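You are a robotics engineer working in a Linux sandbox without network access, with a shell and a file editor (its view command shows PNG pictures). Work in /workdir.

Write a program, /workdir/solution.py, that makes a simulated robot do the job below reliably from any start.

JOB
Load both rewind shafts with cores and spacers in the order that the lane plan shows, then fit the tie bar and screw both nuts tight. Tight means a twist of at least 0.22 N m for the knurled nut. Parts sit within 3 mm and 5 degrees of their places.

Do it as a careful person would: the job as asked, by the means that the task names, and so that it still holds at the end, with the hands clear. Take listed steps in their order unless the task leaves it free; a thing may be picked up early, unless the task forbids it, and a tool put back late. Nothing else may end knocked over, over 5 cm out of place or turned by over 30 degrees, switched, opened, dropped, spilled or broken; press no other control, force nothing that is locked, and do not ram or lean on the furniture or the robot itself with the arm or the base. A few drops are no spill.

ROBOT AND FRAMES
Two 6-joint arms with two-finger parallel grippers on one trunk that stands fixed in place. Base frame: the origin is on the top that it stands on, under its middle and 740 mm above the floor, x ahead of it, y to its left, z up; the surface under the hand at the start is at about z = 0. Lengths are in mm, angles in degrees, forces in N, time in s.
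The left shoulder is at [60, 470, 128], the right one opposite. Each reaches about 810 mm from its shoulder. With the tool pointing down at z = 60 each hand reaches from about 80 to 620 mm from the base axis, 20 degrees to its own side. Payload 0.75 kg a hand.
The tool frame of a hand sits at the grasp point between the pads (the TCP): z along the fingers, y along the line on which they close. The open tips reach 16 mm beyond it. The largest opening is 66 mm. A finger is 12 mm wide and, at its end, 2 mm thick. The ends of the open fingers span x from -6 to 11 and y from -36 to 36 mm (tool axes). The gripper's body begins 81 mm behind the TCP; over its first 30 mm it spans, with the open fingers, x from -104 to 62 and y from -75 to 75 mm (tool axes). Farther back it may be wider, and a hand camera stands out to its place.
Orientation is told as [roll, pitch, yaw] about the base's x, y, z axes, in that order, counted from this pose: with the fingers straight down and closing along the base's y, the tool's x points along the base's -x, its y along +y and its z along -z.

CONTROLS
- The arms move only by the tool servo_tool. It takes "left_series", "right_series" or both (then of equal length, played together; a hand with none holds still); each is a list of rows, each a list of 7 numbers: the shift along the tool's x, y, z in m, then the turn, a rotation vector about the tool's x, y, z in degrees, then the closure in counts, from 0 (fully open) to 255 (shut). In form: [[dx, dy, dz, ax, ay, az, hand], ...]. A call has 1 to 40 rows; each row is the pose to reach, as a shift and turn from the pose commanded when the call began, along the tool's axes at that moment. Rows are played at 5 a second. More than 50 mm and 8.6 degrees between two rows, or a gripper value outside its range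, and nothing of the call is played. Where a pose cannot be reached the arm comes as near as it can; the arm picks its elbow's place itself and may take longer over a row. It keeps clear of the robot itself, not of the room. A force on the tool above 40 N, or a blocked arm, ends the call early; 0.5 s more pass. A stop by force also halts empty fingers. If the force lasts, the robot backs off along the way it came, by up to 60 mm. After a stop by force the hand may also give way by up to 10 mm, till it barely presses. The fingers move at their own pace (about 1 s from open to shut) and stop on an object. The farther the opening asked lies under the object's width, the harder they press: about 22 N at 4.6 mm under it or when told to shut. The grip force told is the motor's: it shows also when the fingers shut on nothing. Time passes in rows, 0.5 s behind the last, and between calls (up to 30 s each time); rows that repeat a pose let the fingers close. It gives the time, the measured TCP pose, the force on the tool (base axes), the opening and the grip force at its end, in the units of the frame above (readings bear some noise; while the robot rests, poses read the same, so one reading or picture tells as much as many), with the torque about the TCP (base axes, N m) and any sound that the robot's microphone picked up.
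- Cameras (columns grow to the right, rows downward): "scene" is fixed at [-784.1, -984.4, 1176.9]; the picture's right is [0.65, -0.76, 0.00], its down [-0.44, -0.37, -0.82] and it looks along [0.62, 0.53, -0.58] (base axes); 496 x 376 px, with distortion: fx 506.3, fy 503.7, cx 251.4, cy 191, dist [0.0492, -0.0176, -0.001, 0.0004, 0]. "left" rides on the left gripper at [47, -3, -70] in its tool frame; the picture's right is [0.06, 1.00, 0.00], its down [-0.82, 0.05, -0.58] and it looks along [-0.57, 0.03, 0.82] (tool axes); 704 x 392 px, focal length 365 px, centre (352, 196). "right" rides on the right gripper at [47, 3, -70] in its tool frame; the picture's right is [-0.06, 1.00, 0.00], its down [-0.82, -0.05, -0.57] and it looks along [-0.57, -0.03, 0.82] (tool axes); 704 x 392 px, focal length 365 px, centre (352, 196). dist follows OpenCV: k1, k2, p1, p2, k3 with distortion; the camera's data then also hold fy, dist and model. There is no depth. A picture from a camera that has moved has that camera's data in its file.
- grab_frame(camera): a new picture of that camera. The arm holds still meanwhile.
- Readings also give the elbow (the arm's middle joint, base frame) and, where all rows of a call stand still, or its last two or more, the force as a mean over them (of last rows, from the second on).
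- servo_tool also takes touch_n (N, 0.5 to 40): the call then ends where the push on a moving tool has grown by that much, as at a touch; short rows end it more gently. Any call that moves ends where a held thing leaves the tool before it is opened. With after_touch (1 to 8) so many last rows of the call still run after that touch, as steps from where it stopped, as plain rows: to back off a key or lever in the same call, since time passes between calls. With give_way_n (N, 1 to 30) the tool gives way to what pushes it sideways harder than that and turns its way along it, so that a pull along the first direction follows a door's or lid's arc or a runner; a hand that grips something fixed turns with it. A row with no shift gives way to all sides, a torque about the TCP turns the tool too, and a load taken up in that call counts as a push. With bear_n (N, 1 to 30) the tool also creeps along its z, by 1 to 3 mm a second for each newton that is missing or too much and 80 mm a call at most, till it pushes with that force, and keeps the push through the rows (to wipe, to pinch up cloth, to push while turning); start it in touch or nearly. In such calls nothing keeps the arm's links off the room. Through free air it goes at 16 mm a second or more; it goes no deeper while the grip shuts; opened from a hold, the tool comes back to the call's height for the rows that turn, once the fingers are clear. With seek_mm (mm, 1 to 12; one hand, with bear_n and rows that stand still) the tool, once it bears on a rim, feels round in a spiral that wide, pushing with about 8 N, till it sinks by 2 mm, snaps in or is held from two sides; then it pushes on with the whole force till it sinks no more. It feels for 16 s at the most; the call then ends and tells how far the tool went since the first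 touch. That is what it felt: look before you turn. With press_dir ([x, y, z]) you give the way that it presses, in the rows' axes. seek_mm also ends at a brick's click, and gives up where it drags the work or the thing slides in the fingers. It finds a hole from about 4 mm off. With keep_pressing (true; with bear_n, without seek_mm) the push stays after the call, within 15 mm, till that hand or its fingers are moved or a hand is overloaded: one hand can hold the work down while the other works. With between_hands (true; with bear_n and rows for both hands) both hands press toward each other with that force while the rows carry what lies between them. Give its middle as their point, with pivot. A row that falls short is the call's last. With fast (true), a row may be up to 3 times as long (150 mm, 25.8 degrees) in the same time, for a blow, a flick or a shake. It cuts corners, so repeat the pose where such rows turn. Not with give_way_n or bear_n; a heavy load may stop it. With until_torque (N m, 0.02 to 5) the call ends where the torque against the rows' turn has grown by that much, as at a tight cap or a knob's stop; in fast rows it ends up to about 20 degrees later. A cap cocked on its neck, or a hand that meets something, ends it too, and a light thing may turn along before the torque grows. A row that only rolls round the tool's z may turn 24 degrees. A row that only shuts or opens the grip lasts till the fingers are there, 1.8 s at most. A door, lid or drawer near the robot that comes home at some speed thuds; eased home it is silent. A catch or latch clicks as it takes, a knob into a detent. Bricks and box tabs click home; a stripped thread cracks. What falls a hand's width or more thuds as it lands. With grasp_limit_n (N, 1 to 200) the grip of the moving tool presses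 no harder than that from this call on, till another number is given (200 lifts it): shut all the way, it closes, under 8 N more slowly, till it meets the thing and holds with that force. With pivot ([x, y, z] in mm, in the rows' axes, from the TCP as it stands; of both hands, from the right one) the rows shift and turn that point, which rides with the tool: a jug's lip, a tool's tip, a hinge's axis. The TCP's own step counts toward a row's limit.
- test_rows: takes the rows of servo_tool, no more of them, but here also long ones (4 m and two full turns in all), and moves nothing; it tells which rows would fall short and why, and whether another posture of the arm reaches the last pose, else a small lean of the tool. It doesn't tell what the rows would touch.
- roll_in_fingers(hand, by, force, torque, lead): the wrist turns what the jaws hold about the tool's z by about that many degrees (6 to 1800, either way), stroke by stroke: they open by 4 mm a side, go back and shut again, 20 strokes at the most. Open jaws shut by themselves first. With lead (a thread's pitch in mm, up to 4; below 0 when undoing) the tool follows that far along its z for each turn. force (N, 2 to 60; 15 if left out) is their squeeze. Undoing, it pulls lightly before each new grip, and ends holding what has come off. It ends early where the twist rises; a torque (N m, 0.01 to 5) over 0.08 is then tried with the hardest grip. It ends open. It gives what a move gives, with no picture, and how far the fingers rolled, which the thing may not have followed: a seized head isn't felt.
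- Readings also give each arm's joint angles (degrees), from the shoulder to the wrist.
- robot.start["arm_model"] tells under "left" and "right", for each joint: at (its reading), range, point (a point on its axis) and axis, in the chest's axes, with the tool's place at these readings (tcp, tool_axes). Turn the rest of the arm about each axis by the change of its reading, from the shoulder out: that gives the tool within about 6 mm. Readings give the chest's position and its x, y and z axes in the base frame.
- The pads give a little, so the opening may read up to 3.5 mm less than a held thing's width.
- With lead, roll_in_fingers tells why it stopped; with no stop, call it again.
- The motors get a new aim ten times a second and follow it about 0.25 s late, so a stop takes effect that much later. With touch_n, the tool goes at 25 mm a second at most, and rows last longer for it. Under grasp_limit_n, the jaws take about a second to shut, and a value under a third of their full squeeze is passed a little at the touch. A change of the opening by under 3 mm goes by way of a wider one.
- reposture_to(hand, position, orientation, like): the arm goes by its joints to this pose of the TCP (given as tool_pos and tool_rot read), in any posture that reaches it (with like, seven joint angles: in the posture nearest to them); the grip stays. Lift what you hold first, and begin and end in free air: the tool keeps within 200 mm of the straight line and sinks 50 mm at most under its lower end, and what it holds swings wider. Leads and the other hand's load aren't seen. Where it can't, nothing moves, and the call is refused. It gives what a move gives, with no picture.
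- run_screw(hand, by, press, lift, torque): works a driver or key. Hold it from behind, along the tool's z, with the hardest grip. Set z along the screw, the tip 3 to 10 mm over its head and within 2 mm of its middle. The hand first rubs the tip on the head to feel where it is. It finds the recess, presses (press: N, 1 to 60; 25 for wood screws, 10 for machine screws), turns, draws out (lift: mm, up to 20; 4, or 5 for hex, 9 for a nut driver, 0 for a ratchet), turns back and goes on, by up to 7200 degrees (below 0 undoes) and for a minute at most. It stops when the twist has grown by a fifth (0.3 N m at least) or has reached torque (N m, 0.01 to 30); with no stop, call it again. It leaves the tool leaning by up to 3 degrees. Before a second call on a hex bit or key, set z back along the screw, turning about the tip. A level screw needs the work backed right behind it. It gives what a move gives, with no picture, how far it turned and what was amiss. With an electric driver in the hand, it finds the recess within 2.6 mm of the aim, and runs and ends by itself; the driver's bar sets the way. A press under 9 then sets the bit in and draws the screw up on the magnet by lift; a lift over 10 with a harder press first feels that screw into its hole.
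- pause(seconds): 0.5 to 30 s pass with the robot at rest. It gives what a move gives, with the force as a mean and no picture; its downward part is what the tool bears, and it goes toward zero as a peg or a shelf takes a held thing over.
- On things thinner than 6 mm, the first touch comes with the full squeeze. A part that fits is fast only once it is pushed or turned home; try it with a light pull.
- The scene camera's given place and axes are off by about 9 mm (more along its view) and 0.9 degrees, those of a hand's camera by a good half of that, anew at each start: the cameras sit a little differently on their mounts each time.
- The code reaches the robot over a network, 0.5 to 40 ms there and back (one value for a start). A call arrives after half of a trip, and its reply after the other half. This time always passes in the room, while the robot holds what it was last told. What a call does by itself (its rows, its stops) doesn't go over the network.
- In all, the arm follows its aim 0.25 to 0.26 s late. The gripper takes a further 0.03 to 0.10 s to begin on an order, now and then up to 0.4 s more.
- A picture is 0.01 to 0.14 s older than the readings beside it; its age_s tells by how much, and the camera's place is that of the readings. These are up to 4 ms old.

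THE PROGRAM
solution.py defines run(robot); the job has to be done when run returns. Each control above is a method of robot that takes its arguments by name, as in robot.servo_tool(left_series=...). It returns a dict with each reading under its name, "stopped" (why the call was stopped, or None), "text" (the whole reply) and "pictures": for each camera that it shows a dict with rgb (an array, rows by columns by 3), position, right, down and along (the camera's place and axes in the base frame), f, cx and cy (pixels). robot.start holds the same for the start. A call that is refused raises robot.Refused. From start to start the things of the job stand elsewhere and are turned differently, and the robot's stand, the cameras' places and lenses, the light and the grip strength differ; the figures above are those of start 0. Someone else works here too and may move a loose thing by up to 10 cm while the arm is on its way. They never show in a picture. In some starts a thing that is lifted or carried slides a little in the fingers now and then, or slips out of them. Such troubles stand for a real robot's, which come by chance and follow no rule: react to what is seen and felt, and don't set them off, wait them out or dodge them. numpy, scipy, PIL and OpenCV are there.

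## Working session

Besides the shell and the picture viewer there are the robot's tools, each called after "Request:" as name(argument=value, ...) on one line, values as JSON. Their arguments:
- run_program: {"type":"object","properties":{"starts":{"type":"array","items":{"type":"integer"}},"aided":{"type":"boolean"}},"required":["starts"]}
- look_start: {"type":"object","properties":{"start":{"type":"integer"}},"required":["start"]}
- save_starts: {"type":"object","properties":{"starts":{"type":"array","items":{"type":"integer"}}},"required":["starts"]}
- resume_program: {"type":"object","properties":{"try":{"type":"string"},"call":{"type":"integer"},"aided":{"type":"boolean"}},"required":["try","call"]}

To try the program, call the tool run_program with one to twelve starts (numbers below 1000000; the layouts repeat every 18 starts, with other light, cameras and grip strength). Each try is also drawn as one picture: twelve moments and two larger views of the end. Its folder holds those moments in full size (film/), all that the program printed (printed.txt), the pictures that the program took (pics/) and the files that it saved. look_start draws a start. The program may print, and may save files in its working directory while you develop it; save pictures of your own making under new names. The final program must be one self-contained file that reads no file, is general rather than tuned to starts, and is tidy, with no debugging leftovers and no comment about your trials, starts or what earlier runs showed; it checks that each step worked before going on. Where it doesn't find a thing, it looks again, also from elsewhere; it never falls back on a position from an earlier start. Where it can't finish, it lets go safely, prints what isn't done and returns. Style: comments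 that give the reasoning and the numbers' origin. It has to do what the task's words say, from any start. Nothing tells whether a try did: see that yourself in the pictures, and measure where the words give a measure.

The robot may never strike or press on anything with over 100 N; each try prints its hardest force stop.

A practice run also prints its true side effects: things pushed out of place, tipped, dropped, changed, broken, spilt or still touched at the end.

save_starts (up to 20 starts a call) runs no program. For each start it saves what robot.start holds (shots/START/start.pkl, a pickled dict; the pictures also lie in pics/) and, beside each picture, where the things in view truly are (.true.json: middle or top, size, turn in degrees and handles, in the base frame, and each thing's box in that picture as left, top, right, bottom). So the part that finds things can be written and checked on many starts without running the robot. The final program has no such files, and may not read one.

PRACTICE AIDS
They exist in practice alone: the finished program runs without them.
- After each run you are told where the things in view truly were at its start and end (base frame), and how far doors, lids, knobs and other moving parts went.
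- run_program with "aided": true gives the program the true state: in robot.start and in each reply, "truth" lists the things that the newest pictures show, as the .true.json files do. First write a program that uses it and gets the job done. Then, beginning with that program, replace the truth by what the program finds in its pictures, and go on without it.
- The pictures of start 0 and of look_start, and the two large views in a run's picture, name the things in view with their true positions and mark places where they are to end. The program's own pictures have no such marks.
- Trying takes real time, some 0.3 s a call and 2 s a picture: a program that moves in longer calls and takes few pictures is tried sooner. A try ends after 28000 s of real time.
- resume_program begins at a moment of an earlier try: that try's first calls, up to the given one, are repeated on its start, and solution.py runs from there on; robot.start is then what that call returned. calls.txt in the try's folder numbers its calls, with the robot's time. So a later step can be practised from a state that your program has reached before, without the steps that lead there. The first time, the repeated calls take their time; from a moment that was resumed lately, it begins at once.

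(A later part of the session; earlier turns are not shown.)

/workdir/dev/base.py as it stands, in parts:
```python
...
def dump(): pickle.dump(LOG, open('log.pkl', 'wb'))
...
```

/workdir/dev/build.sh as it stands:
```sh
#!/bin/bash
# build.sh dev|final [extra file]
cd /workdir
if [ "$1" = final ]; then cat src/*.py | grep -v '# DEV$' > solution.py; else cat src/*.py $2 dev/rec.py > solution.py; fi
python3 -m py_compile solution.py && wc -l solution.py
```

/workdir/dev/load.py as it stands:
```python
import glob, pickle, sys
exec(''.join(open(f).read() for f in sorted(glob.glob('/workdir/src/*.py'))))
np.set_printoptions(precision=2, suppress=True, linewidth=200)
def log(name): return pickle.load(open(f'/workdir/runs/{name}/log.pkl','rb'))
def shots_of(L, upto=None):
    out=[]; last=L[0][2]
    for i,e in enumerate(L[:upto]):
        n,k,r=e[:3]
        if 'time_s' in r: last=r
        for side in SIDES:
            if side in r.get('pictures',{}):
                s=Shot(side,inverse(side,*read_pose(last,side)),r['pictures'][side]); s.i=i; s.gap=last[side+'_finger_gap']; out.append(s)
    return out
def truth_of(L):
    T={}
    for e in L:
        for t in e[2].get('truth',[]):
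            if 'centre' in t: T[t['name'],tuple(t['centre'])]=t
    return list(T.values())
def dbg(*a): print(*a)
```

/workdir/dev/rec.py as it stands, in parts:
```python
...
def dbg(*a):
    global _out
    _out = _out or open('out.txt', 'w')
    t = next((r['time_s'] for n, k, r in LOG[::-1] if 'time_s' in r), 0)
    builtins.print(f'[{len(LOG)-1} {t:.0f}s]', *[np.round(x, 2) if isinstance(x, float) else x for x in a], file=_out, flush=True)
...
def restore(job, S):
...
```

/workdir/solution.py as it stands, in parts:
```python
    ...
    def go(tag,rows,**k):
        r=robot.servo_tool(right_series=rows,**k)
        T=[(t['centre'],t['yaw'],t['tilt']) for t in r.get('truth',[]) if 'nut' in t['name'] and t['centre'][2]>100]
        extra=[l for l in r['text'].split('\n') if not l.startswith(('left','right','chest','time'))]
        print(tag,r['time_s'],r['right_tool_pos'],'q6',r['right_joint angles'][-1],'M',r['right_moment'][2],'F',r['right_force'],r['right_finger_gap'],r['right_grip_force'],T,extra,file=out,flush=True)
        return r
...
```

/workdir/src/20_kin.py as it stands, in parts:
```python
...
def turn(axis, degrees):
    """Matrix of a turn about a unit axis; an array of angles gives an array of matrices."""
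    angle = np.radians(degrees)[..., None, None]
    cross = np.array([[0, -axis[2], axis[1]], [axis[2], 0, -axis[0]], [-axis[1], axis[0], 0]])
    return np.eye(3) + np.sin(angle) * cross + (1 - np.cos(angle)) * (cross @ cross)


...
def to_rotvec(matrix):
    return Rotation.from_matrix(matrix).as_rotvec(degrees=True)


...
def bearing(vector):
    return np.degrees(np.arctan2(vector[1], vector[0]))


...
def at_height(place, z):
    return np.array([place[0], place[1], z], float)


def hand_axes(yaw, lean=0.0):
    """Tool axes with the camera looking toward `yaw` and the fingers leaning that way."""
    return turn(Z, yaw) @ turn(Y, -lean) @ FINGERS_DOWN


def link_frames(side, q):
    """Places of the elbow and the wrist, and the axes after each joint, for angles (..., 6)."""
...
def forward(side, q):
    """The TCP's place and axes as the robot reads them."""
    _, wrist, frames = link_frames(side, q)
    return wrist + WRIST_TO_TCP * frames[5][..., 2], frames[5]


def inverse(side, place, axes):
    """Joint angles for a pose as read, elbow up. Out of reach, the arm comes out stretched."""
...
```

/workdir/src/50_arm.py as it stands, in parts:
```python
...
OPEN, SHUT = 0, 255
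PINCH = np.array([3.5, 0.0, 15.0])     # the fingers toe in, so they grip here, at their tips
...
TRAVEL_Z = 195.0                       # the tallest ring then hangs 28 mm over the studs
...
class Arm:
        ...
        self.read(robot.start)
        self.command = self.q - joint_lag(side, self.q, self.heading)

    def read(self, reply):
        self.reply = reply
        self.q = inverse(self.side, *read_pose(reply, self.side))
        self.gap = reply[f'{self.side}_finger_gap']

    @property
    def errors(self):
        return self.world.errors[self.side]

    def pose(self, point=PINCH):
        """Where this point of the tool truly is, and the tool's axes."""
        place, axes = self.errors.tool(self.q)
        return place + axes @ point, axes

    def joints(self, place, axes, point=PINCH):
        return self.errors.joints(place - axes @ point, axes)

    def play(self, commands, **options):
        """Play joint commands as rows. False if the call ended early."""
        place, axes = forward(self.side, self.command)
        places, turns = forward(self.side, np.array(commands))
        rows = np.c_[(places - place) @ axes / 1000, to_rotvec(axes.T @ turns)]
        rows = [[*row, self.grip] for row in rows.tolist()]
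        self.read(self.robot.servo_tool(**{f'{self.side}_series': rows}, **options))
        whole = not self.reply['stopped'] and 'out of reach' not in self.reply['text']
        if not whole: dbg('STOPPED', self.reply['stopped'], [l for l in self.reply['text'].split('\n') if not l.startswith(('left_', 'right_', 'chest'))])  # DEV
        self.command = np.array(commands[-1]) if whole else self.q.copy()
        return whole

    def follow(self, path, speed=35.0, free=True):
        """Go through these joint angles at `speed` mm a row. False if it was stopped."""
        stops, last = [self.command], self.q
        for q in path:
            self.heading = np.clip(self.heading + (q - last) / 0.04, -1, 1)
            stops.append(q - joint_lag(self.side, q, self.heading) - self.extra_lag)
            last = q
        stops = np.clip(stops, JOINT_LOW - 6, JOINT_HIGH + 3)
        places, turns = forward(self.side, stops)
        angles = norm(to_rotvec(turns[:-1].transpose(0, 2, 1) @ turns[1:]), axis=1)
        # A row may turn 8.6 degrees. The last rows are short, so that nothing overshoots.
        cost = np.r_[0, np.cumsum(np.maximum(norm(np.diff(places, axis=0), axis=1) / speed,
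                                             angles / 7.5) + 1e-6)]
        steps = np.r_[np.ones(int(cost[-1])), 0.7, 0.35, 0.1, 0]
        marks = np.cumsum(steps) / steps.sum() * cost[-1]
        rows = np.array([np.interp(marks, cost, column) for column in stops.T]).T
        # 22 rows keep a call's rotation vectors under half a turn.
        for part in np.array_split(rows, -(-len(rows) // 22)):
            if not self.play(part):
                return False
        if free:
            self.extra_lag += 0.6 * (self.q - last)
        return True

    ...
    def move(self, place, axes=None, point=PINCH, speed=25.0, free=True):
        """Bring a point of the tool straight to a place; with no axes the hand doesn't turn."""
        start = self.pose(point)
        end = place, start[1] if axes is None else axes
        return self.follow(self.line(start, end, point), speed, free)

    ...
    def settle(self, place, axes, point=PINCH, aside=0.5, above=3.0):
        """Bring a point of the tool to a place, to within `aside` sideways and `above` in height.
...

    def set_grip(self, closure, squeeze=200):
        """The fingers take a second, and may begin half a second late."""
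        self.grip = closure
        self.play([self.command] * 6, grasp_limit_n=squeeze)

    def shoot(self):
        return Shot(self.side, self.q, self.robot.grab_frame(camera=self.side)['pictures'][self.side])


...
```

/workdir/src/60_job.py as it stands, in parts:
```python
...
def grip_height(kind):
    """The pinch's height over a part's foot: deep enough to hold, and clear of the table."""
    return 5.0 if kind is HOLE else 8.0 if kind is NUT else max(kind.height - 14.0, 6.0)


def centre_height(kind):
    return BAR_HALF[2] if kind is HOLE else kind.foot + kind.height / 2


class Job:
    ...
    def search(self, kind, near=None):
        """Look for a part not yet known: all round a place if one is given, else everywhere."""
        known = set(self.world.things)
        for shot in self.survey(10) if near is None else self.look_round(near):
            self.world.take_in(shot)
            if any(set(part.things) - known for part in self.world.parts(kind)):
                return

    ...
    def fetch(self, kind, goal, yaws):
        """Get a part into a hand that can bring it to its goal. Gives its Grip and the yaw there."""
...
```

```bash
cd /workdir && cat $(ls -d runs/011*)/out.txt | cut -c1-260
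```

```text
lim 541.0 [367.9, -67.3, 168.9] q6 -6.3 M -0.01 F [8.8, 12.0, 4.1] 34.4 11.4 [([364.0, -62.0, 153.0], -166.0, 0)] []
fwd 543.1 [367.9, -67.3, 168.8] q6 154.8 M 0.06 F [0.1, -0.5, -6.5] 34.4 11.7 [([364.0, -62.0, 152.0], 33.0, 0)] []
open 544.9 [367.8, -67.5, 168.7] q6 154.8 M -0.02 F [3.3, 5.1, 2.0] 50.3 0.1 [([364.0, -62.0, 152.0], 33.0, 0)] []
back 548.2 [366.9, -67.3, 168.7] q6 -154.4 M -0.04 F [2.8, 2.9, -1.6] 50.3 0.0 [([364.0, -62.0, 152.0], 33.0, 0)] []
shut 550.5 [367.0, -67.4, 168.9] q6 -154.4 M -0.04 F [4.9, 6.3, 0.0] 35.1 9.2 [([364.0, -62.0, 152.0], 33.0, 0)] []
fwd 554.6 [367.7, -67.8, 168.9] q6 155.0 M 0.04 F [-1.6, -2.4, -4.8] 34.4 8.8 [([364.0, -62.0, 151.0], 92.0, 0)] []
open 556.4 [367.7, -67.8, 168.5] q6 155.0 M -0.03 F [3.2, 5.7, 2.5] 50.3 0.0 [([364.0, -62.0, 151.0], 93.0, 0)] []
back 559.7 [367.3, -67.8, 171.8] q6 -154.3 M -0.03 F [-3.7, -4.5, -4.5] 50.3 0.1 [([364.0, -62.0, 151.0], 93.0, 0)] []
shut 561.1 [367.0, -67.5, 171.9] q6 -154.6 M 0.03 F [3.8, 6.8, 1.1] 35.5 8.6 [([364.0, -62.0, 151.0], 93.0, 0)] []
fwd 564.8 [367.8, -67.3, 171.1] q6 155.3 M 0.05 F [7.3, 8.4, 2.0] 34.4 8.7 [([364.0, -62.0, 150.0], 153.0, 0)] []
open 566.5 [367.8, -67.3, 170.8] q6 155.3 M 0.0 F [4.4, 5.1, 2.1] 50.3 0.0 [([364.0, -62.0, 150.0], 153.0, 0)] []
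back 569.9 [367.7, -67.7, 171.2] q6 -154.5 M -0.02 F [-2.1, -0.2, -2.5] 50.3 0.0 [([364.0, -62.0, 150.0], 153.0, 0)] []
shut 571.2 [368.0, -67.3, 171.0] q6 -154.9 M 0.0 F [4.2, 5.8, 1.9] 35.1 8.3 [([364.0, -62.0, 150.0], 153.0, 0)] []
fwd 575.3 [367.7, -67.4, 170.9] q6 154.8 M 0.05 F [5.1, 7.1, 2.4] 34.4 10.0 [([364.0, -62.0, 148.0], -145.0, 0)] []
open 577.1 [367.7, -67.2, 170.5] q6 154.9 M -0.02 F [3.5, 5.9, 3.1] 50.3 0.0 [([364.0, -62.0, 148.0], -145.0, 0)] []
back 580.4 [367.6, -67.5, 170.7] q6 -154.5 M 0.0 F [1.7, 0.9, 0.4] 50.3 0.1 [([364.0, -62.0, 148.0], -145.0, 0)] []
shut 581.7 [367.9, -67.1, 170.7] q6 -154.5 M 0.01 F [2.3, 2.8, 0.6] 35.1 8.9 [([364.0, -62.0, 148.0], -145.0, 0)] []
fwd 585.6 [364.5, -64.8, 171.3] q6 155.5 M -0.03 F [3.6, 7.8, 6.6] 17.4 0.3 [([364.0, -62.0, 147.0], -68.0, 0)] ['stopped in row 14 (right hand): the held thing left the tool; the commanded pose is now the measured one']
hard 586.7 [365.1, -65.4, 171.5] q6 155.5 M -0.01 F [-2.0, -2.6, -1.5] 0.0 24.1 [([364.0, -62.0, 147.0], -68.0, 0)] []
step 587.6 [365.2, -65.3, 171.5] q6 157.3 M -0.03 F [0.3, -0.2, 1.0] 0.0 23.7 [([364.0, -62.0, 147.0], -68.0, 0)] []
step 588.6 [365.3, -65.1, 171.2] q6 159.1 M 0.01 F [4.2, 6.5, 4.6] 0.0 23.7 [([364.0, -62.0, 147.0], -68.0, 0)] []
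step 589.5 [365.3, -65.1, 171.2] q6 161.1 M 0.0 F [3.1, 4.9, 3.3] 0.0 23.9 [([364.0, -62.0, 147.0], -68.0, 0)] []
step 590.4 [365.2, -65.1, 171.2] q6 163.2 M -0.02 F [3.1, 5.0, 2.7] 0.0 24.2 [([364.0, -62.0, 147.0], -68.0, 0)] []
step 591.4 [365.1, -65.1, 171.1] q6 165.1 M 0.01 F [3.3, 3.4, 3.2] 0.0 24.2 [([364.0, -62.0, 147.0], -68.0, 0)] []
step 592.3 [365.0, -65.1, 171.1] q6 167.3 M 0.01 F [4.9, 6.8, 6.7] 0.0 24.1 [([364.0, -62.0, 147.0], -68.0, 0)] []
step 593.2 [365.0, -65.0, 171.1] q6 169.1 M 0.01 F [2.6, 4.6, 3.6] 0.0 24.0 [([364.0, -62.0, 147.0], -68.0, 0)] []
step 594.1 [364.9, -65.0, 171.1] q6 171.1 M 0.03 F [3.1, 4.9, 2.8] 0.0 23.9 [([364.0, -62.0, 147.0], -68.0, 0)] []
step 595.1 [364.8, -65.0, 171.1] q6 173.3 M 0.02 F [2.3, 4.4, 2.8] 0.0 23.6 [([364.0, -62.0, 147.0], -68.0, 0)] []
step 596.0 [364.8, -65.0, 171.1] q6 175.0 M -0.01 F [4.2, 6.4, 5.7] 0.0 23.9 [([364.0, -62.0, 147.0], -68.0, 0)] []
step 597.0 [365.3, -66.4, 172.5] q6 175.1 M 0.01 F [-3.5, -4.7, -3.4] 0.0 24.1 [([364.0, -62.0, 147.0], -68.0, 0)] []
step 597.9 [366.9, -67.4, 172.3] q6 175.2 M 0.01 F [1.4, 3.0, 1.4] 0.0 24.1 [([364.0, -62.0, 147.0], -68.0, 0)] []
step 598.9 [369.0, -68.1, 172.1] q6 175.2 M 0.03 F [3.0, 2.8, 2.2] 0.0 24.2 [([364.0, -62.0, 147.0], -68.0, 0)] []
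step 599.8 [370.1, -69.1, 172.2] q6 175.2 M -0.01 F [-4.0, -4.5, -2.0] 0.0 23.3 [([364.0, -62.0, 147.0], -68.0, 0)] []
step 600.7 [371.9, -70.0, 172.3] q6 175.2 M -0.03 F [3.6, 4.8, 3.5] 0.0 24.6 [([364.0, -62.0, 147.0], -68.0, 0)] []
step 601.7 [373.3, -71.8, 172.3] q6 175.2 M 0.01 F [-4.8, -6.9, -4.1] 0.0 24.8 [([364.0, -62.0, 147.0], -68.0, 0)] []
step 602.6 [374.9, -72.6, 172.2] q6 175.3 M 0.0 F [3.3, 4.0, 2.6] 0.0 23.4 [([364.0, -62.0, 147.0], -68.0, 0)] []
step 603.5 [376.6, -74.2, 172.3] q6 175.3 M -0.06 F [-5.6, -6.5, -3.1] 0.0 24.0 [([364.0, -62.0, 147.0], -68.0, 0)] []
step 604.4 [377.6, -74.9, 172.2] q6 175.2 M -0.03 F [-5.6, -5.9, -3.7] 0.0 23.8 [([364.0, -62.0, 147.0], -68.0, 0)] []
step 605.4 [379.0, -75.8, 172.4] q6 175.2 M 0.02 F [1.8, 3.9, 2.4] 0.0 23.8 [([364.0, -62.0, 147.0], -68.0, 0)] []
step 606.4 [380.5, -78.0, 171.8] q6 175.2 M 0.02 F [1.2, 0.9, 1.2] 0.0 24.2 [([364.0, -62.0, 147.0], -68.0, 0)] []
step 607.3 [381.6, -78.3, 171.6] q6 175.3 M 0.03 F [2.1, 3.2, 1.6] 0.0 23.6 [([364.0, -62.0, 147.0], -68.0, 0)] []
step 608.2 [383.2, -78.9, 171.0] q6 175.3 M -0.03 F [6.1, 8.7, 8.3] 0.0 23.6 [([364.0, -62.0, 147.0], -68.0, 0)] []
step 609.2 [384.8, -80.7, 170.9] q6 175.3 M -0.02 F [-1.4, -2.2, -1.8] 0.0 24.2 [([364.0, -62.0, 147.0], -68.0, 0)] []
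open 611.7 [385.3, -81.4, 170.6] q6 175.3 M -0.01 F [3.3, 5.3, 2.7] 65.9 0.0 [([364.0, -62.0, 147.0], -68.0, 0)] []
```

```bash
cd /workdir && python3 - <<'E'
p='src/50_arm.py'; s=open(p).read()
a=s.index("    def play(self"); b=s.index("    def follow(self")
s=s[:a]+'''    def send(self, rows, command, **options):
        """Play rows that lead to this joint command. False if the call ended early."""
        rows = [[*map(float, row), self.grip] for row in rows]
        self.read(self.robot.servo_tool(**{f'{self.side}_series': rows}, **options))
        whole = not self.reply['stopped'] and 'out of reach' not in self.reply['text']
        if not whole: dbg('STOPPED', [l for l in self.reply['text'].split('\\n') if not l.startswith(('left_', 'right_', 'chest', 'time')) and 'joints allow' not in l])  # DEV
        self.command = np.array(command if whole else self.q)
        return whole

    def rows(self, commands):
        """Joint commands as shifts and turns from the pose commanded now."""
        place, axes = forward(self.side, self.command)
        places, turns = forward(self.side, np.array(commands))
        return np.c_[(places - place) @ axes / 1000, to_rotvec(axes.T @ turns)]

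'''+s[b:]
s=s.replace("if not self.play(part):","if not self.send(self.rows(part), part[-1]):")
s=s.replace("self.play([self.command] * 6, grasp_limit_n=squeeze)","self.send(np.zeros((6, 6)), self.command, grasp_limit_n=squeeze)")
s=s.replace('''    def set_grip(self''','''    @property
    def rolled(self):
        """The last joint's angle, clockwise when the fingers point down."""
        return MIRROR[self.side] * self.q[5]

    @property
    def twist(self):
        """The torque with which the hand turns what it holds clockwise, in N m."""
        return -np.dot(self.reply[f'{self.side}_moment'], forward(self.side, self.q)[1][:, 2])

    def roll(self, by, step=24.0, **options):
        """Turn the last joint alone, `step` degrees a row. False if it was stopped."""
        rows = np.linspace(0, by * np.eye(6)[5], int(abs(by) / step) + 2)[1:]
        self.heading[5] = np.sign(MIRROR[self.side] * by)
        return self.send(rows, self.command + MIRROR[self.side] * rows[-1], **options)

    def set_grip(self''')
open(p,'w').write(s)
E
cat > dev/resume.py <<'E'
#!/usr/bin/env python3
"""resume.py state.pkl body.py -> builds solution.py whose run() restores the state and runs the body (def body(job))"""
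import sys, pickle, base64, zlib, os
raw=open(sys.argv[1],'rb').read()
open('/workdir/dev/_extra.py','w').write(open(sys.argv[2]).read()+f'''
def run(robot):
    import base64, zlib
    S = pickle.loads(zlib.decompress(base64.b64decode({base64.b64encode(zlib.compress(raw))!r})))
    fake = dict(position=np.zeros(3), right=X, down=Y, along=Z)
    robot.start = dict(robot.start, pictures={{side: fake for side in SIDES}})
    job = Job(robot); restore(job, S); body(job)
''')
os.system('/workdir/dev/build.sh dev dev/_extra.py'); print('call', pickle.loads(raw)['call'])
E
cat > dev/b1.py <<'E'

def body(self):
    shaft='A'
    axis = self.world.collars[shaft].place
    goal = [at_height(axis, z + grip_height(NUT)) for z in (136, STUD_TOP_Z + 5)]
    grip, yaw = self.fetch(NUT, goal, ALL_ROUND)
    arm = self.arm
    def tell(tag):
        T=[(t['centre'][2],t['yaw'],t['tilt']) for t in arm.reply.get('truth',[]) if 'nut' in t['name'] and t['centre'][2]>100]
        extra=[l for l in arm.reply['text'].split('\n') if not l.startswith(('left','right','chest','time'))]
        dbg('T',tag, arm.pose(PINCH*Z)[0]-at_height(axis,0), arm.rolled, (arm.command-arm.q)[5], arm.twist, arm.gap, arm.reply[f'{arm.side}_grip_force'], T, extra)
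    axes = hand_axes(yaw)
    self.go(at_height(axis, TRAVEL_Z), axes)
    arm.settle(at_height(axis, STUD_TOP_Z + 6 + centre_height(NUT)), axes, grip.centre, 0.5)
    arm.shoot()
    arm.move(at_height(axis, STUD_TOP_Z - 6 + centre_height(NUT)), None, grip.centre, speed=3, free=False)
    tell('low')
    turned=155-arm.rolled
    arm.roll(turned); tell('first')
    for n in range(10):
        arm.set_grip(60)
        arm.roll(-155-arm.rolled); tell('back')
        axes=hand_axes(bearing(-arm.pose()[1][:,0]))
        arm.settle(at_height(axis, max(151-turned/240,145)), axes, PINCH*Z, 1, 2); tell('settled')
        arm.set_grip(SHUT, 8); tell('shut')
        a=arm.rolled
        ok=arm.roll(155-a, until_torque=0.12); turned+=arm.rolled-a; tell(f'fwd {turned:.0f}')
        if not ok: break
    if arm.rolled>80:
        arm.set_grip(60); arm.roll(-100)
    arm.set_grip(SHUT); tell('hard')
    for n in range(30):
        arm.roll(2); tell('step')
    arm.set_grip(OPEN); tell('open')
    arm.shoot()
E
python3 dev/resume.py runs/010_start5/bar.pkl dev/b1.py; sed -n 279,283p runs/010_start5/calls.txt
```

```text
1273 solution.py
call 281
279 503.2 s grab_frame
280 506.1 s servo_tool
281 506.1 s grab_frame
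282 509.8 s servo_tool
283 512.8 s servo_tool
```

Request:
resume_program(try="010_start5", call=281, aided=true)

```text
start 5: the program ran to its end; ended at 667 s after 91 calls; force stops 0; side effects: none; picture: runs/012_start5/film.png
truly, at the start (base frame, mm): narrow core middle [72.0, -106.0, 8.0], turned 11.0 degrees; narrow spacer middle [249.0, -323.0, 8.0], turned -21.0 degrees; medium spacer middle [387.0, -297.0, 11.0], turned 81.0 degrees; medium core middle [423.0, 255.0, 11.0], turned 72.0 degrees; narrow core middle [176.0, -147.0, 8.0], turned -8.0 degrees; narrow spacer middle [258.0, -237.0, 8.0], turned 22.0 degrees; wide spacer middle [447.0, -376.0, 15.0], turned 169.0 degrees; wide core middle [268.0, 145.0, 15.0], turned 2.0 degrees; medium core middle [364.0, -455.0, 11.0], turned 110.0 degrees; medium spacer middle [490.0, 119.0, 11.0], turned -48.0 degrees; tie bar middle [499.0, -97.0, 6.0], turned 96.0 degrees; knurled nut middle [365.0, 139.0, 9.0], turned -7.0 degrees; knurled nut middle [456.0, -251.0, 9.0], turned 88.0 degrees; leaflet middle [666.0, 110.0, 133.0], turned -89.0 degrees; lane plan middle [622.0, -398.0, 133.0], turned -85.0 degrees
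truly, at the end (base frame, mm): narrow core middle [364.0, -62.0, 64.0], turned 85.0 degrees; narrow spacer middle [364.0, -178.0, 28.0], turned -25.0 degrees; medium spacer middle [364.0, -62.0, 46.0], turned 74.0 degrees; medium core middle [364.0, -62.0, 112.0], turned 43.0 degrees; narrow core middle [364.0, -62.0, 27.0], turned -29.0 degrees; narrow spacer middle [364.0, -179.0, 64.0], turned 82.0 degrees; wide spacer middle [364.0, -62.0, 86.0], turned -172.0 degrees; wide core middle [364.0, -178.0, 87.0], turned -29.0 degrees; medium core middle [364.0, -178.0, 46.0], turned 154.0 degrees; medium spacer middle [364.0, -178.0, 113.0], turned -92.0 degrees; tie bar middle [363.0, -121.0, 130.0], turned 90.0 degrees; knurled nut middle [365.0, 139.0, 9.0], turned -7.0 degrees; knurled nut middle [364.0, -62.0, 144.0], turned 155.0 degrees; leaflet middle [666.0, 110.0, 133.0], turned -89.0 degrees; lane plan middle [622.0, -398.0, 133.0], turned -85.0 degrees
```

```bash
cd /workdir && grep -vE '  settle|T back|T shut' $(ls -d runs/012*)/out.txt | cut -c1-260
```

```text
[0 506s] plan nut 1.78 [ 459.68 -248.16] right [-45, 0, 60]
[9 524s] gripped 33.7 33.0 [-0.21  1.63 10.93]
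[23 546s] T low [ -0.31  -0.44 154.97] -6.24 -0.26 -0.03 33.7 33.1 [(153.0, -166.0, 0)] []
[24 548s] T first [ -0.21  -0.35 154.26] 154.16 0.58 0.07 33.7 32.6 [(152.0, 34.0, 0)] []
[26 554s] T settled [  0.1   -0.84 151.97] -153.99 -0.53 -0.03 50.7 0.1 [(152.0, 34.0, 0)] []
[28 560s] T fwd 470 [ -0.14  -0.37 151.15] 154.15 0.82 0.02 34.8 8.0 [(151.0, 88.0, 0)] []
[30 566s] T settled [  0.17  -0.35 150.86] -153.48 -0.96 0.01 51.1 0.1 [(151.0, 88.0, 0)] []
[32 572s] T fwd 778 [ -0.39  -0.46 150.06] 154.11 0.75 0.08 35.5 7.9 [(150.0, 141.0, 0)] []
[35 579s] T settled [  0.52  -0.41 149.03] -153.5 0.21 0.02 50.3 0.1 [(150.0, 140.0, 0)] []
[37 586s] T fwd 1086 [ -0.38   0.09 147.03] 154.36 0.86 0.03 35.1 7.7 [(148.0, -169.0, 0)] []
[39 592s] T settled [ -0.6   -0.22 146.51] -153.44 -0.89 0.01 50.0 0.1 [(148.0, -169.0, 0)] []
[41 598s] T fwd 1395 [ -0.22  -0.03 146.42] 154.19 0.78 0.07 34.4 6.7 [(147.0, -115.0, 0)] []
[44 605s] T settled [ -0.79  -0.07 145.55] -153.99 0.04 0.02 50.3 0.1 [(147.0, -115.0, 0)] []
[46 612s] T fwd 1703 [ -0.03   0.82 143.3 ] 154.31 0.83 0.03 34.4 5.8 [(146.0, -55.0, 0)] []
[50 620s] T settled [  0.01   0.56 144.17] -153.51 0.02 0.04 50.3 0.1 [(146.0, -55.0, 0)] []
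[52 626s] T fwd 2010 [  0.01   0.16 142.37] 153.87 0.93 0.04 34.4 6.5 [(145.0, 3.0, 0)] []
[56 635s] T settled [ -0.01  -0.23 144.97] -153.81 0.45 0.02 50.3 0.1 [(145.0, 3.0, 0)] []
[58 641s] STOPPED ['stopped in row 8 (right hand): the torque grew by the amount asked; the commanded pose is now the measured one']
[58 641s] T fwd 2170 [ -0.2   -0.53 145.47] 5.89 0.0 -0.15 34.8 6.1 [(144.0, -148.0, 0)] ['stopped in row 8 (right hand): the torque grew by the amount asked; the commanded pose is now the measured one']
[59 642s] T hard [ -0.2   -0.43 145.47] 5.21 0.69 -0.1 33.7 31.9 [(144.0, -148.0, 0)] []
[60 643s] T step [ -0.2   -0.53 145.37] 6.09 1.8 0.1 33.7 31.4 [(144.0, -148.0, 0)] []
[61 644s] T step [ -0.2   -0.51 145.38] 7.89 2.01 0.13 33.7 31.6 [(144.0, -150.0, 0)] []
[62 645s] T step [ -0.2   -0.43 145.37] 9.71 2.19 0.16 33.7 32.1 [(144.0, -152.0, 0)] []
[63 646s] T step [ -0.2   -0.42 145.38] 11.9 1.99 0.16 33.7 31.9 [(144.0, -154.0, 0)] []
[64 646s] T step [ -0.21  -0.42 145.37] 13.68 2.21 0.18 33.7 31.8 [(144.0, -156.0, 0)] []
[65 647s] T step [ -0.2   -0.43 145.37] 15.91 1.98 0.19 33.7 31.8 [(144.0, -158.0, 0)] []
[66 648s] T step [ -0.2   -0.42 145.38] 17.71 2.19 0.18 33.7 31.8 [(144.0, -160.0, 0)] []
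[67 648s] T step [ -0.21  -0.52 145.38] 19.98 1.91 0.19 33.7 31.8 [(144.0, -162.0, 0)] []
[68 649s] T step [ -0.2   -0.53 145.37] 21.91 1.98 0.17 33.7 31.8 [(144.0, -164.0, 0)] []
[69 650s] T step [ -0.19  -0.52 145.28] 23.71 2.18 0.21 33.7 31.5 [(144.0, -166.0, 0)] []
[70 651s] T step [ -0.21  -0.53 145.27] 25.89 2.0 0.18 33.7 31.9 [(144.0, -168.0, 0)] []
[71 651s] T step [ -0.2   -0.42 145.28] 27.6 2.29 0.21 33.7 32.0 [(144.0, -170.0, 0)] []
[72 652s] T step [ -0.19  -0.43 145.27] 29.74 2.16 0.24 33.7 31.4 [(144.0, -172.0, 0)] []
[73 653s] T step [ -0.21  -0.44 145.27] 31.72 2.18 0.21 33.7 31.9 [(144.0, -174.0, 0)] []
[74 654s] T step [ -0.2   -0.43 145.27] 33.62 2.27 0.24 33.7 32.2 [(144.0, -175.0, 0)] []
[75 654s] T step [ -0.19  -0.43 145.27] 35.53 2.36 0.27 33.7 32.3 [(144.0, -177.0, 0)] []
[76 655s] T step [ -0.21  -0.43 145.27] 37.61 2.28 0.26 33.7 31.7 [(144.0, -179.0, 0)] []
[77 656s] T step [ -0.2   -0.43 145.27] 39.62 2.27 0.28 33.7 32.1 [(144.0, 179.0, 0)] []
[78 656s] T step [ -0.19  -0.42 145.27] 41.53 2.36 0.29 33.7 31.6 [(144.0, 177.0, 0)] []
[79 657s] T step [ -0.21  -0.43 145.27] 43.51 2.38 0.26 33.7 31.9 [(144.0, 175.0, 0)] []
[80 658s] T step [ -0.2   -0.43 145.27] 45.52 2.37 0.22 33.7 31.6 [(144.0, 173.0, 0)] []
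[81 659s] T step [ -0.2   -0.43 145.27] 47.43 2.46 0.26 33.7 31.9 [(144.0, 171.0, 0)] []
[82 659s] T step [ -0.19  -0.43 145.27] 49.64 2.25 0.3 33.7 31.7 [(144.0, 169.0, 0)] []
[83 660s] T step [ -0.21  -0.43 145.27] 51.63 2.27 0.26 33.7 32.0 [(144.0, 167.0, 0)] []
[84 661s] T step [ -0.2   -0.44 145.27] 53.44 2.45 0.26 33.7 31.4 [(144.0, 165.0, 0)] []
[85 662s] T step [ -0.19  -0.44 145.26] 55.55 2.34 0.3 33.7 31.5 [(144.0, 163.0, 0)] []
[86 662s] T step [ -0.21  -0.44 145.16] 57.24 2.66 0.31 33.7 32.1 [(144.0, 161.0, 0)] []
[87 663s] T step [ -0.21  -0.45 145.16] 59.75 2.15 0.31 33.7 32.1 [(144.0, 159.0, 0)] []
[88 664s] T step [ -0.19  -0.43 145.17] 61.65 2.25 0.26 33.7 32.0 [(144.0, 157.0, 0)] []
[89 664s] T step [ -0.21  -0.43 145.17] 63.43 2.46 0.3 33.7 32.1 [(144.0, 155.0, 0)] []
[90 668s] T open [ -0.11  -0.43 145.17] 63.52 2.37 -0.0 65.9 0.1 [(144.0, 155.0, 0)] []
[91 668s] real 131.91 cpu 1.76
```

```bash
cd /workdir && tail -4 runs/012_start5/calls.txt; cat > solution.py <<'E'
import numpy as np
def run(robot):
    out=open('out.txt','w')
    def go(tag,rows,**k):
        r=robot.servo_tool(right_series=rows,**k)
        T=[(t['centre'][2],t['yaw'],t['tilt']) for t in r.get('truth',[]) if ('nut' in t['name'] or 'bar' in t['name']) and t['centre'][2]>100]
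        extra=[l for l in r['text'].split('\n') if not l.startswith(('left','right','chest','time'))]
        print(tag,'q6',r['right_joint angles'][-1],'M',r['right_moment'][2],r['right_finger_gap'],T,extra,file=out,flush=True)
        return r
    def roll(tag,by,dz,g,step=24,**k):
        n=int(np.ceil(abs(by)/step))
        return go(tag,[[0,0,dz/1000*min(i,n)/n,0,0,by*min(i,n)/n,g] for i in range(1,n+2)],**k)
    robot.grab_frame(camera='right')
    for j in range(2):
        r=go('open',[[0,0,0,0,0,0,60]]*5)
        roll('back',-150-r['right_joint angles'][-1],0,60)
        go('shut',[[0,0,0,0,0,0,255]]*6)
        for i in range(3): roll('s',1,0,255,6)
        for i in range(12):
            r=roll('step',20,0,255,6)
    go('open',[[0,0,0,0,0,0,0]]*6)
    robot.grab_frame(camera='right')
E
```

```text
369 663.8 s servo_tool
370 664.5 s servo_tool
371 667.5 s servo_tool
372 667.5 s grab_frame
```

Request:
resume_program(try="012_start5", call=370, aided=true)

```text
start 5: the program ran to its end; ended at 724 s after 39 calls; force stops 2, the hardest at 55 N; side effects: rw nut1 is still touched; picture: runs/013_start5/film.png
truly, at the start (base frame, mm): narrow core middle [72.0, -106.0, 8.0], turned 11.0 degrees; narrow spacer middle [249.0, -323.0, 8.0], turned -21.0 degrees; medium spacer middle [387.0, -297.0, 11.0], turned 81.0 degrees; medium core middle [423.0, 255.0, 11.0], turned 72.0 degrees; narrow core middle [176.0, -147.0, 8.0], turned -8.0 degrees; narrow spacer middle [258.0, -237.0, 8.0], turned 22.0 degrees; wide spacer middle [447.0, -376.0, 15.0], turned 169.0 degrees; wide core middle [268.0, 145.0, 15.0], turned 2.0 degrees; medium core middle [364.0, -455.0, 11.0], turned 110.0 degrees; medium spacer middle [490.0,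 119.0, 11.0], turned -48.0 degrees; tie bar middle [499.0, -97.0, 6.0], turned 96.0 degrees; knurled nut middle [365.0, 139.0, 9.0], turned -7.0 degrees; knurled nut middle [456.0, -251.0, 9.0], turned 88.0 degrees; leaflet middle [666.0, 110.0, 133.0], turned -89.0 degrees; lane plan middle [622.0, -398.0, 133.0], turned -85.0 degrees
truly, at the end (base frame, mm): narrow core middle [364.0, -62.0, 64.0], turned 85.0 degrees; narrow spacer middle [364.0, -178.0, 27.0], turned -25.0 degrees; medium spacer middle [364.0, -62.0, 46.0], turned 75.0 degrees; medium core middle [364.0, -62.0, 112.0], turned 43.0 degrees; narrow core middle [364.0, -62.0, 27.0], turned -29.0 degrees; narrow spacer middle [364.0, -178.0, 64.0], turned 82.0 degrees; wide spacer middle [364.0, -62.0, 86.0], turned -172.0 degrees; wide core middle [364.0, -178.0, 87.0], turned -28.0 degrees; medium core middle [364.0, -178.0, 46.0], turned 154.0 degrees; medium spacer middle [364.0, -178.0, 112.0], turned -92.0 degrees; tie bar middle [363.0, -121.0, 129.0], turned 90.0 degrees; knurled nut middle [365.0, 139.0, 9.0], turned -7.0 degrees; knurled nut middle [364.0, -62.0, 144.0], turned 107.0 degrees; leaflet middle [666.0, 110.0, 133.0], turned -89.0 degrees; lane plan middle [622.0, -398.0, 133.0], turned -85.0 degrees
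```

```bash
cd /workdir && cat $(ls -d runs/013*)/out.txt | cut -c1-200
```

```text
open q6 118.2 M -0.02 50.0 [(129.0, 90.0, 0), (144.0, 134.0, 0)] []
back q6 -148.3 M 0.02 50.0 [(129.0, 90.0, 0), (144.0, 134.0, 0)] []
shut q6 -148.4 M -0.02 34.8 [(129.0, 90.0, 0), (144.0, 134.0, 0)] []
s q6 -148.3 M 0.17 34.8 [(129.0, 90.0, 0), (144.0, 134.0, 0)] []
s q6 -148.0 M 0.38 34.8 [(129.0, 90.0, 0), (144.0, 134.0, 0)] []
s q6 -147.3 M 0.43 34.8 [(129.0, 90.0, 0), (144.0, 133.0, 0)] []
step q6 -125.8 M 0.12 34.0 [(129.0, 90.0, 0), (144.0, 130.0, 0)] []
step q6 -107.9 M 0.68 34.0 [(129.0, 90.0, 0), (144.0, 119.0, 0)] []
step q6 -87.1 M 0.41 34.0 [(129.0, 90.0, 0), (144.0, 114.0, 0)] []
step q6 -69.1 M 0.92 32.9 [(129.0, 90.0, 0), (144.0, 110.0, 0)] []
step q6 -47.5 M 0.56 28.5 [(129.0, 90.0, 0), (144.0, 107.0, 0)] []
step q6 -27.7 M 0.59 20.7 [(129.0, 90.0, 0), (144.0, 107.0, 0)] []
step q6 -25.1 M 0.03 17.8 [(129.0, 90.0, 0), (144.0, 107.0, 0)] ['stops so far: 1, the hardest at 53 N', 'stopped in row 2 (right hand): the force on the tool passed its limit at 53 N (the readings ar
step q6 -6.1 M 0.18 7.4 [(129.0, 90.0, 0), (144.0, 107.0, 0)] ['stops so far: 1, the hardest at 53 N']
step q6 4.1 M 0.01 0.0 [(129.0, 90.0, 0), (144.0, 107.0, 0)] ['stops so far: 1, the hardest at 53 N', 'stopped in row 4 (right hand): the held thing left the tool; the commanded pose is now the measur
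step q6 23.2 M 0.01 0.0 [(129.0, 90.0, 0), (144.0, 107.0, 0)] ['stops so far: 1, the hardest at 53 N']
step q6 43.1 M 0.05 0.0 [(129.0, 90.0, 0), (144.0, 107.0, 0)] ['stops so far: 1, the hardest at 53 N']
step q6 63.5 M 0.01 0.0 [(129.0, 90.0, 0), (144.0, 107.0, 0)] ['stops so far: 1, the hardest at 53 N']
open q6 63.3 M 0.01 27.8 [(129.0, 90.0, 0), (144.0, 107.0, 0)] ['stops so far: 2, the hardest at 55 N', 'stopped in row 1 (right hand): the force on the tool passed its limit at 55 N (the readings are
back q6 -148.6 M -0.32 48.8 [(129.0, 90.0, 0), (144.0, 107.0, 0)] ['stops so far: 2, the hardest at 55 N']
shut q6 -149.8 M 0.0 0.0 [(129.0, 90.0, 0), (144.0, 107.0, 0)] ['stops so far: 2, the hardest at 55 N']
s q6 -149.2 M 0.02 0.0 [(129.0, 90.0, 0), (144.0, 107.0, 0)] ['stops so far: 2, the hardest at 55 N']
s q6 -148.3 M 0.03 0.0 [(129.0, 90.0, 0), (144.0, 107.0, 0)] ['stops so far: 2, the hardest at 55 N']
s q6 -147.3 M 0.04 0.0 [(129.0, 90.0, 0), (144.0, 107.0, 0)] ['stops so far: 2, the hardest at 55 N']
step q6 -127.2 M 0.03 0.0 [(129.0, 90.0, 0), (144.0, 107.0, 0)] ['stops so far: 2, the hardest at 55 N']
step q6 -107.4 M -0.01 0.0 [(129.0, 90.0, 0), (144.0, 107.0, 0)] ['stops so far: 2, the hardest at 55 N']
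step q6 -87.2 M 0.04 0.0 [(129.0, 90.0, 0), (144.0, 107.0, 0)] ['stops so far: 2, the hardest at 55 N']
step q6 -67.1 M 0.01 0.0 [(129.0, 90.0, 0), (144.0, 107.0, 0)] ['stops so far: 2, the hardest at 55 N']
step q6 -47.0 M 0.03 0.0 [(129.0, 90.0, 0), (144.0, 107.0, 0)] ['stops so far: 2, the hardest at 55 N']
step q6 -26.9 M 0.0 0.0 [(129.0, 90.0, 0), (144.0, 107.0, 0)] ['stops so far: 2, the hardest at 55 N']
step q6 -7.1 M 0.05 0.0 [(129.0, 90.0, 0), (144.0, 107.0, 0)] ['stops so far: 2, the hardest at 55 N']
step q6 13.0 M 0.06 0.0 [(129.0, 90.0, 0), (144.0, 107.0, 0)] ['stops so far: 2, the hardest at 55 N']
step q6 32.9 M 0.04 0.0 [(129.0, 90.0, 0), (144.0, 107.0, 0)] ['stops so far: 2, the hardest at 55 N']
step q6 52.9 M 0.05 0.0 [(129.0, 90.0, 0), (144.0, 107.0, 0)] ['stops so far: 2, the hardest at 55 N']
step q6 72.7 M 0.0 0.0 [(129.0, 90.0, 0), (144.0, 107.0, 0)] ['stops so far: 2, the hardest at 55 N']
step q6 92.6 M 0.01 0.0 [(129.0, 90.0, 0), (144.0, 107.0, 0)] ['stops so far: 2, the hardest at 55 N']
open q6 92.5 M 0.11 61.0 [(129.0, 90.0, 0), (144.0, 107.0, 0)] ['stops so far: 2, the hardest at 55 N']
```

```bash
cd /workdir && cat > dev/b2.py <<'E'

def run(robot):
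    import re
    job=Job(robot); arm=job.arms[0]; res=[]
    job.arm=arm; job.go(np.array([300.,300,200]),hand_axes(-35))
    for waist in (-60,):
      for z in (6,):
        for lean in (-24,-16,-8,0,16,32):
            for dy in (0,30,60,90,120,150):
                axes=hand_axes(waist+dy,lean); rs=np.arange(260,75,-5)
                d=turn(Z,waist)@X
                ps=[at_height(SHOULDER['left']+r*d,z)-axes@PINCH for r in rs]
                place,ax=forward('left',arm.command)
                rows=[[*((p-place)@ax/1000),*to_rotvec(ax.T@axes),0] for p in ps]
                r=robot.test_rows(left_series=[list(map(float,x)) for x in rows])
                res.append((waist,z,lean,dy,rs,[inverse('left',p,axes) for p in ps],r))
    pickle.dump(res,open('res.pkl','wb'))
E
dev/build.sh dev dev/b2.py
```

```text
1248 solution.py
```

Request:
run_program(starts=[3], aided=true)

```text
start 3: the program ran to its end; ended at 3 s after 37 calls; force stops 0; side effects: none; picture: runs/014_start3/film.png
truly, at the start (base frame, mm): narrow core middle [207.0, 48.0, 8.0], turned 141.0 degrees; narrow spacer middle [357.0, -357.0, 8.0], turned -98.0 degrees; medium spacer middle [156.0, -71.0, 11.0], turned 137.0 degrees; medium core middle [85.0, 324.0, 11.0], turned -151.0 degrees; narrow core middle [391.0, 160.0, 8.0], turned 30.0 degrees; narrow spacer middle [508.0, -308.0, 8.0], turned 97.0 degrees; wide spacer middle [408.0, -205.0, 15.0], turned 37.0 degrees; wide core middle [372.0, 274.0, 15.0], turned 59.0 degrees; medium core middle [450.0, -10.0, 11.0], turned -87.0 degrees; medium spacer middle [459.0, 313.0, 11.0], turned 128.0 degrees; tie bar middle [263.0, -250.0, 6.0], turned 161.0 degrees; knurled nut middle [299.0, 286.0, 9.0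], turned -128.0 degrees; knurled nut middle [464.0, 58.0, 9.0], turned -105.0 degrees; leaflet middle [632.0, 210.0, 133.0], turned -90.0 degrees
truly, at the end (base frame, mm): narrow core middle [207.0, 48.0, 8.0], turned 141.0 degrees; narrow spacer middle [357.0, -357.0, 8.0], turned -98.0 degrees; medium spacer middle [156.0, -71.0, 11.0], turned 137.0 degrees; medium core middle [85.0, 324.0, 11.0], turned -151.0 degrees; narrow core middle [391.0, 160.0, 8.0], turned 30.0 degrees; narrow spacer middle [508.0, -308.0, 8.0], turned 97.0 degrees; wide spacer middle [408.0, -205.0, 15.0], turned 37.0 degrees; wide core middle [372.0, 274.0, 15.0], turned 59.0 degrees; medium core middle [450.0, -10.0, 11.0], turned -87.0 degrees; medium spacer middle [459.0, 313.0, 11.0], turned 128.0 degrees; tie bar middle [263.0, -250.0, 6.0], turned 161.0 degrees; knurled nut middle [299.0, 286.0, 9.0], turned -128.0 degrees; knurled nut middle [464.0, 58.0, 9.0], turned -105.0 degrees; leaflet middle [632.0, 210.0, 133.0], turned -90.0 degrees
```

```bash
cd /workdir && python3 - <<'E'
exec(open('dev/load.py').read())
import re
res=pickle.load(open(glob.glob('runs/014*/res.pkl')[0],'rb'))
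print({k:(v if k!='text' else v[:900]) for k,v in res[19][-1].items() if k!='truth'})
E
tail -1 runs/014*/out.txt
```

```text
{'stopped': None, 'text': "left hand would fall short: row 22, 23, 24, 25, 26, 27, 28, 29, 30, 31, 32, 33, 34, 35, 36, 37 (row 22: the arm would meet the robot's body; short by 8.0 mm and 0.0 degrees; no clear posture reaches the last pose from here)", 'left hand would fall short': "row 22, 23, 24, 25, 26, 27, 28, 29, 30, 31, 32, 33, 34, 35, 36, 37 (row 22: the arm would meet the robot's body; short by 8.0 mm and 0.0 degrees; no clear posture reaches the last pose from here)", 'pictures': {}}
[37 2s] real 14.58 cpu 0.33
```

```bash
cd /workdir && python3 - <<'E'
exec(open('dev/load.py').read())
import re
res=pickle.load(open(glob.glob('runs/014*/res.pkl')[0],'rb'))
for waist,z,lean,dy,rs,qs,r in res:
    m=re.search(r'\(row (\d+): ([^;]*); short by ([\d.]+)',r['text'])
    if not m: print(lean,dy,'all ok'); continue
    i=int(m[1])-1; q=qs[i]; p,ax=forward('left',q); el,wr,_=link_frames('left',q)
    pts=p+(HAND+PINCH)@ax.T; rr=norm(pts[:,:2]-SHOULDER['left'][:2],axis=1)
    print(lean,dy,'r',rs[i],m[2][:26],m[3],'q',q[1:3].round(),q[4].round(),'wrist r',norm(wr[:2]-SHOULDER['left'][:2]).round(),'hand r',rr.min().round(),'z',pts[rr.argmin(),2].round())
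import json
D=[]
for f in glob.glob('runs/006_*/log.pkl')+glob.glob('runs/004_*/log.pkl'):
    for t in truth_of(pickle.load(open(f,'rb'))):
        if t['centre'][2]<20: D.append((round(min(norm(np.array(t['centre'][:2])-s[:2]) for s in SHOULDER.values())),round(norm(t['centre'][:2])),f.split('/')[1][4:],t['name'],t['centre'][:2]))
D.sort(); print(D[:12]); D.sort(key=lambda d:d[1]); print(D[:6])
E
```

```text
-24 0 r 105 the arm would meet the rob 7.0 q [-10. 151.] 63.0 wrist r 196.0 hand r 85.0 z 106.0
-24 30 r 130 the arm would meet the rob 4.0 q [ -7. 148.] 62.0 wrist r 213.0 hand r 108.0 z 106.0
-24 60 r 155 the arm would meet the rob 7.0 q [ -7. 147.] 60.0 wrist r 215.0 hand r 113.0 z 69.0
-24 90 r 180 the arm would meet the rob 4.0 q [ -9. 150.] 54.0 wrist r 201.0 hand r 107.0 z 101.0
-24 120 r 200 the arm would meet the rob 7.0 q [-14. 155.] 44.0 wrist r 173.0 hand r 101.0 z 111.0
-24 150 r 245 the arm would meet the rob 4.0 q [-14. 155.] 27.0 wrist r 173.0 hand r 114.0 z 104.0
-16 0 r 110 the arm would meet the rob 7.0 q [-17. 154.] 59.0 wrist r 173.0 hand r 77.0 z 102.0
-16 30 r 140 the arm would meet the rob 3.0 q [-12. 150.] 57.0 wrist r 197.0 hand r 106.0 z 102.0
-16 60 r 165 the arm would meet the rob 4.0 q [-11. 149.] 54.0 wrist r 204.0 hand r 114.0 z 103.0
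-16 90 r 180 the arm would meet the rob 4.0 q [-13. 151.] 49.0 wrist r 191.0 hand r 105.0 z 103.0
-16 120 r 190 the arm would meet the rob 4.0 q [-18. 155.] 42.0 wrist r 168.0 hand r 96.0 z 120.0
-16 150 r 225 the arm would meet the rob 7.0 q [-17. 154.] 32.0 wrist r 174.0 hand r 104.0 z 125.0
-8 0 r 120 the arm would meet the rob 6.0 q [-23. 157.] 54.0 wrist r 153.0 hand r 74.0 z 96.0
-8 30 r 145 the arm would meet the rob 8.0 q [-18. 153.] 52.0 wrist r 175.0 hand r 101.0 z 96.0
-8 60 r 165 the arm would meet the rob 8.0 q [-16. 152.] 50.0 wrist r 184.0 hand r 103.0 z 104.0
-8 90 r 170 the arm would meet the rob 5.0 q [-18. 154.] 47.0 wrist r 173.0 hand r 95.0 z 133.0
-8 120 r 180 the arm would meet the rob 4.0 q [-20. 155.] 43.0 wrist r 166.0 hand r 94.0 z 127.0
-8 150 r 165 the arm would meet the rob 3.0 q [-27. 160.] 41.0 wrist r 137.0 hand r 63.0 z 145.0
0 0 r 130 the arm would meet the rob 5.0 q [-28. 160.] 48.0 wrist r 134.0 hand r 72.0 z 111.0
0 30 r 155 the arm would meet the rob 8.0 q [-22. 156.] 46.0 wrist r 158.0 hand r 101.0 z 111.0
0 60 r 170 the arm would meet the rob 6.0 q [-19. 154.] 46.0 wrist r 172.0 hand r 98.0 z 132.0
0 90 r 170 the arm would meet the rob 5.0 q [-20. 154.] 46.0 wrist r 170.0 hand r 95.0 z 132.0
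0 120 r 170 the arm would meet the rob 7.0 q [-20. 154.] 46.0 wrist r 168.0 hand r 94.0 z 132.0
0 150 r 150 the arm would meet the rob 5.0 q [-25. 158.] 47.0 wrist r 147.0 hand r 58.0 z 161.0
16 0 r 190 the arm would meet the rob 5.0 q [-26. 161.] 30.0 wrist r 134.0 hand r 102.0 z 205.0
16 30 r 175 the arm would meet the rob 4.0 q [-28. 162.] 36.0 wrist r 130.0 hand r 80.0 z 205.0
16 60 r 175 the arm would meet the rob 7.0 q [-21. 157.] 43.0 wrist r 155.0 hand r 84.0 z 122.0
16 90 r 170 the arm would meet the rob 3.0 q [-16. 153.] 50.0 wrist r 179.0 hand r 95.0 z 105.0
16 120 r 155 the arm would meet the rob 4.0 q [-14. 151.] 55.0 wrist r 189.0 hand r 99.0 z 105.0
16 150 r 130 the arm would meet the rob 5.0 q [-16. 153.] 58.0 wrist r 181.0 hand r 60.0 z 146.0
32 0 r 210 the arm would meet the rob 5.0 q [-29. 169.] 8.0 wrist r 99.0 hand r 71.0 z 173.0
32 30 r 200 the arm would meet the rob 4.0 q [-24. 166.] 33.0 wrist r 118.0 hand r 69.0 z 173.0
32 60 r 195 the arm would meet the rob 6.0 q [-12. 157.] 48.0 wrist r 169.0 hand r 95.0 z 103.0
32 90 r 165 the arm would meet the rob 8.0 q [ -7. 151.] 59.0 wrist r 199.0 hand r 95.0 z 101.0
32 120 r 140 the arm would meet the rob 5.0 q [ -4. 147.] 65.0 wrist r 218.0 hand r 100.0 z 59.0
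32 150 r 115 the arm would meet the rob 6.0 q [ -4. 147.] 68.0 wrist r 218.0 hand r 78.0 z 160.0
[(138, 352, 'start13', 'knurled nut', [99.0, 338.0]), (148, 335, 'start3', 'medium core', [85.0, 324.0]), (153, 524, 'start12', 'narrow spacer', [213.0, -479.0]), (172, 334, 'start12', 'medium spacer', [124.0, -310.0]), (182, 445, 'start7', 'medium core', [222.0, -386.0]), (188, 324, 'start7', 'wide spacer', [132.0, -296.0]), (199, 346, 'start10', 'narrow core', [168.0, 303.0]), (200, 475, 'start4', 'medium core', [249.0, -404.0]), (210, 331, 'start14', 'wide core', [164.0, 288.0]), (211, 335, 'start1', 'narrow spacer', [169.0, -289.0]), (237, 362, 'start13', 'medium core', [215.0, 291.0]), (239, 408, 'start5', 'narrow spacer', [249.0, -323.0])]
[(435, 108, 'start14', 'medium core', [101.0, 37.0]), (395, 121, 'start17', 'medium spacer', [94.0, -76.0]), (425, 121, 'start1', 'wide core', [111.0, -48.0]), (372, 123, 'start10', 'narrow spacer', [75.0, -98.0]), (386, 124, 'start2', 'narrow core', [90.0, -85.0]), (364, 128, 'start5', 'narrow core', [72.0, -106.0])]
```

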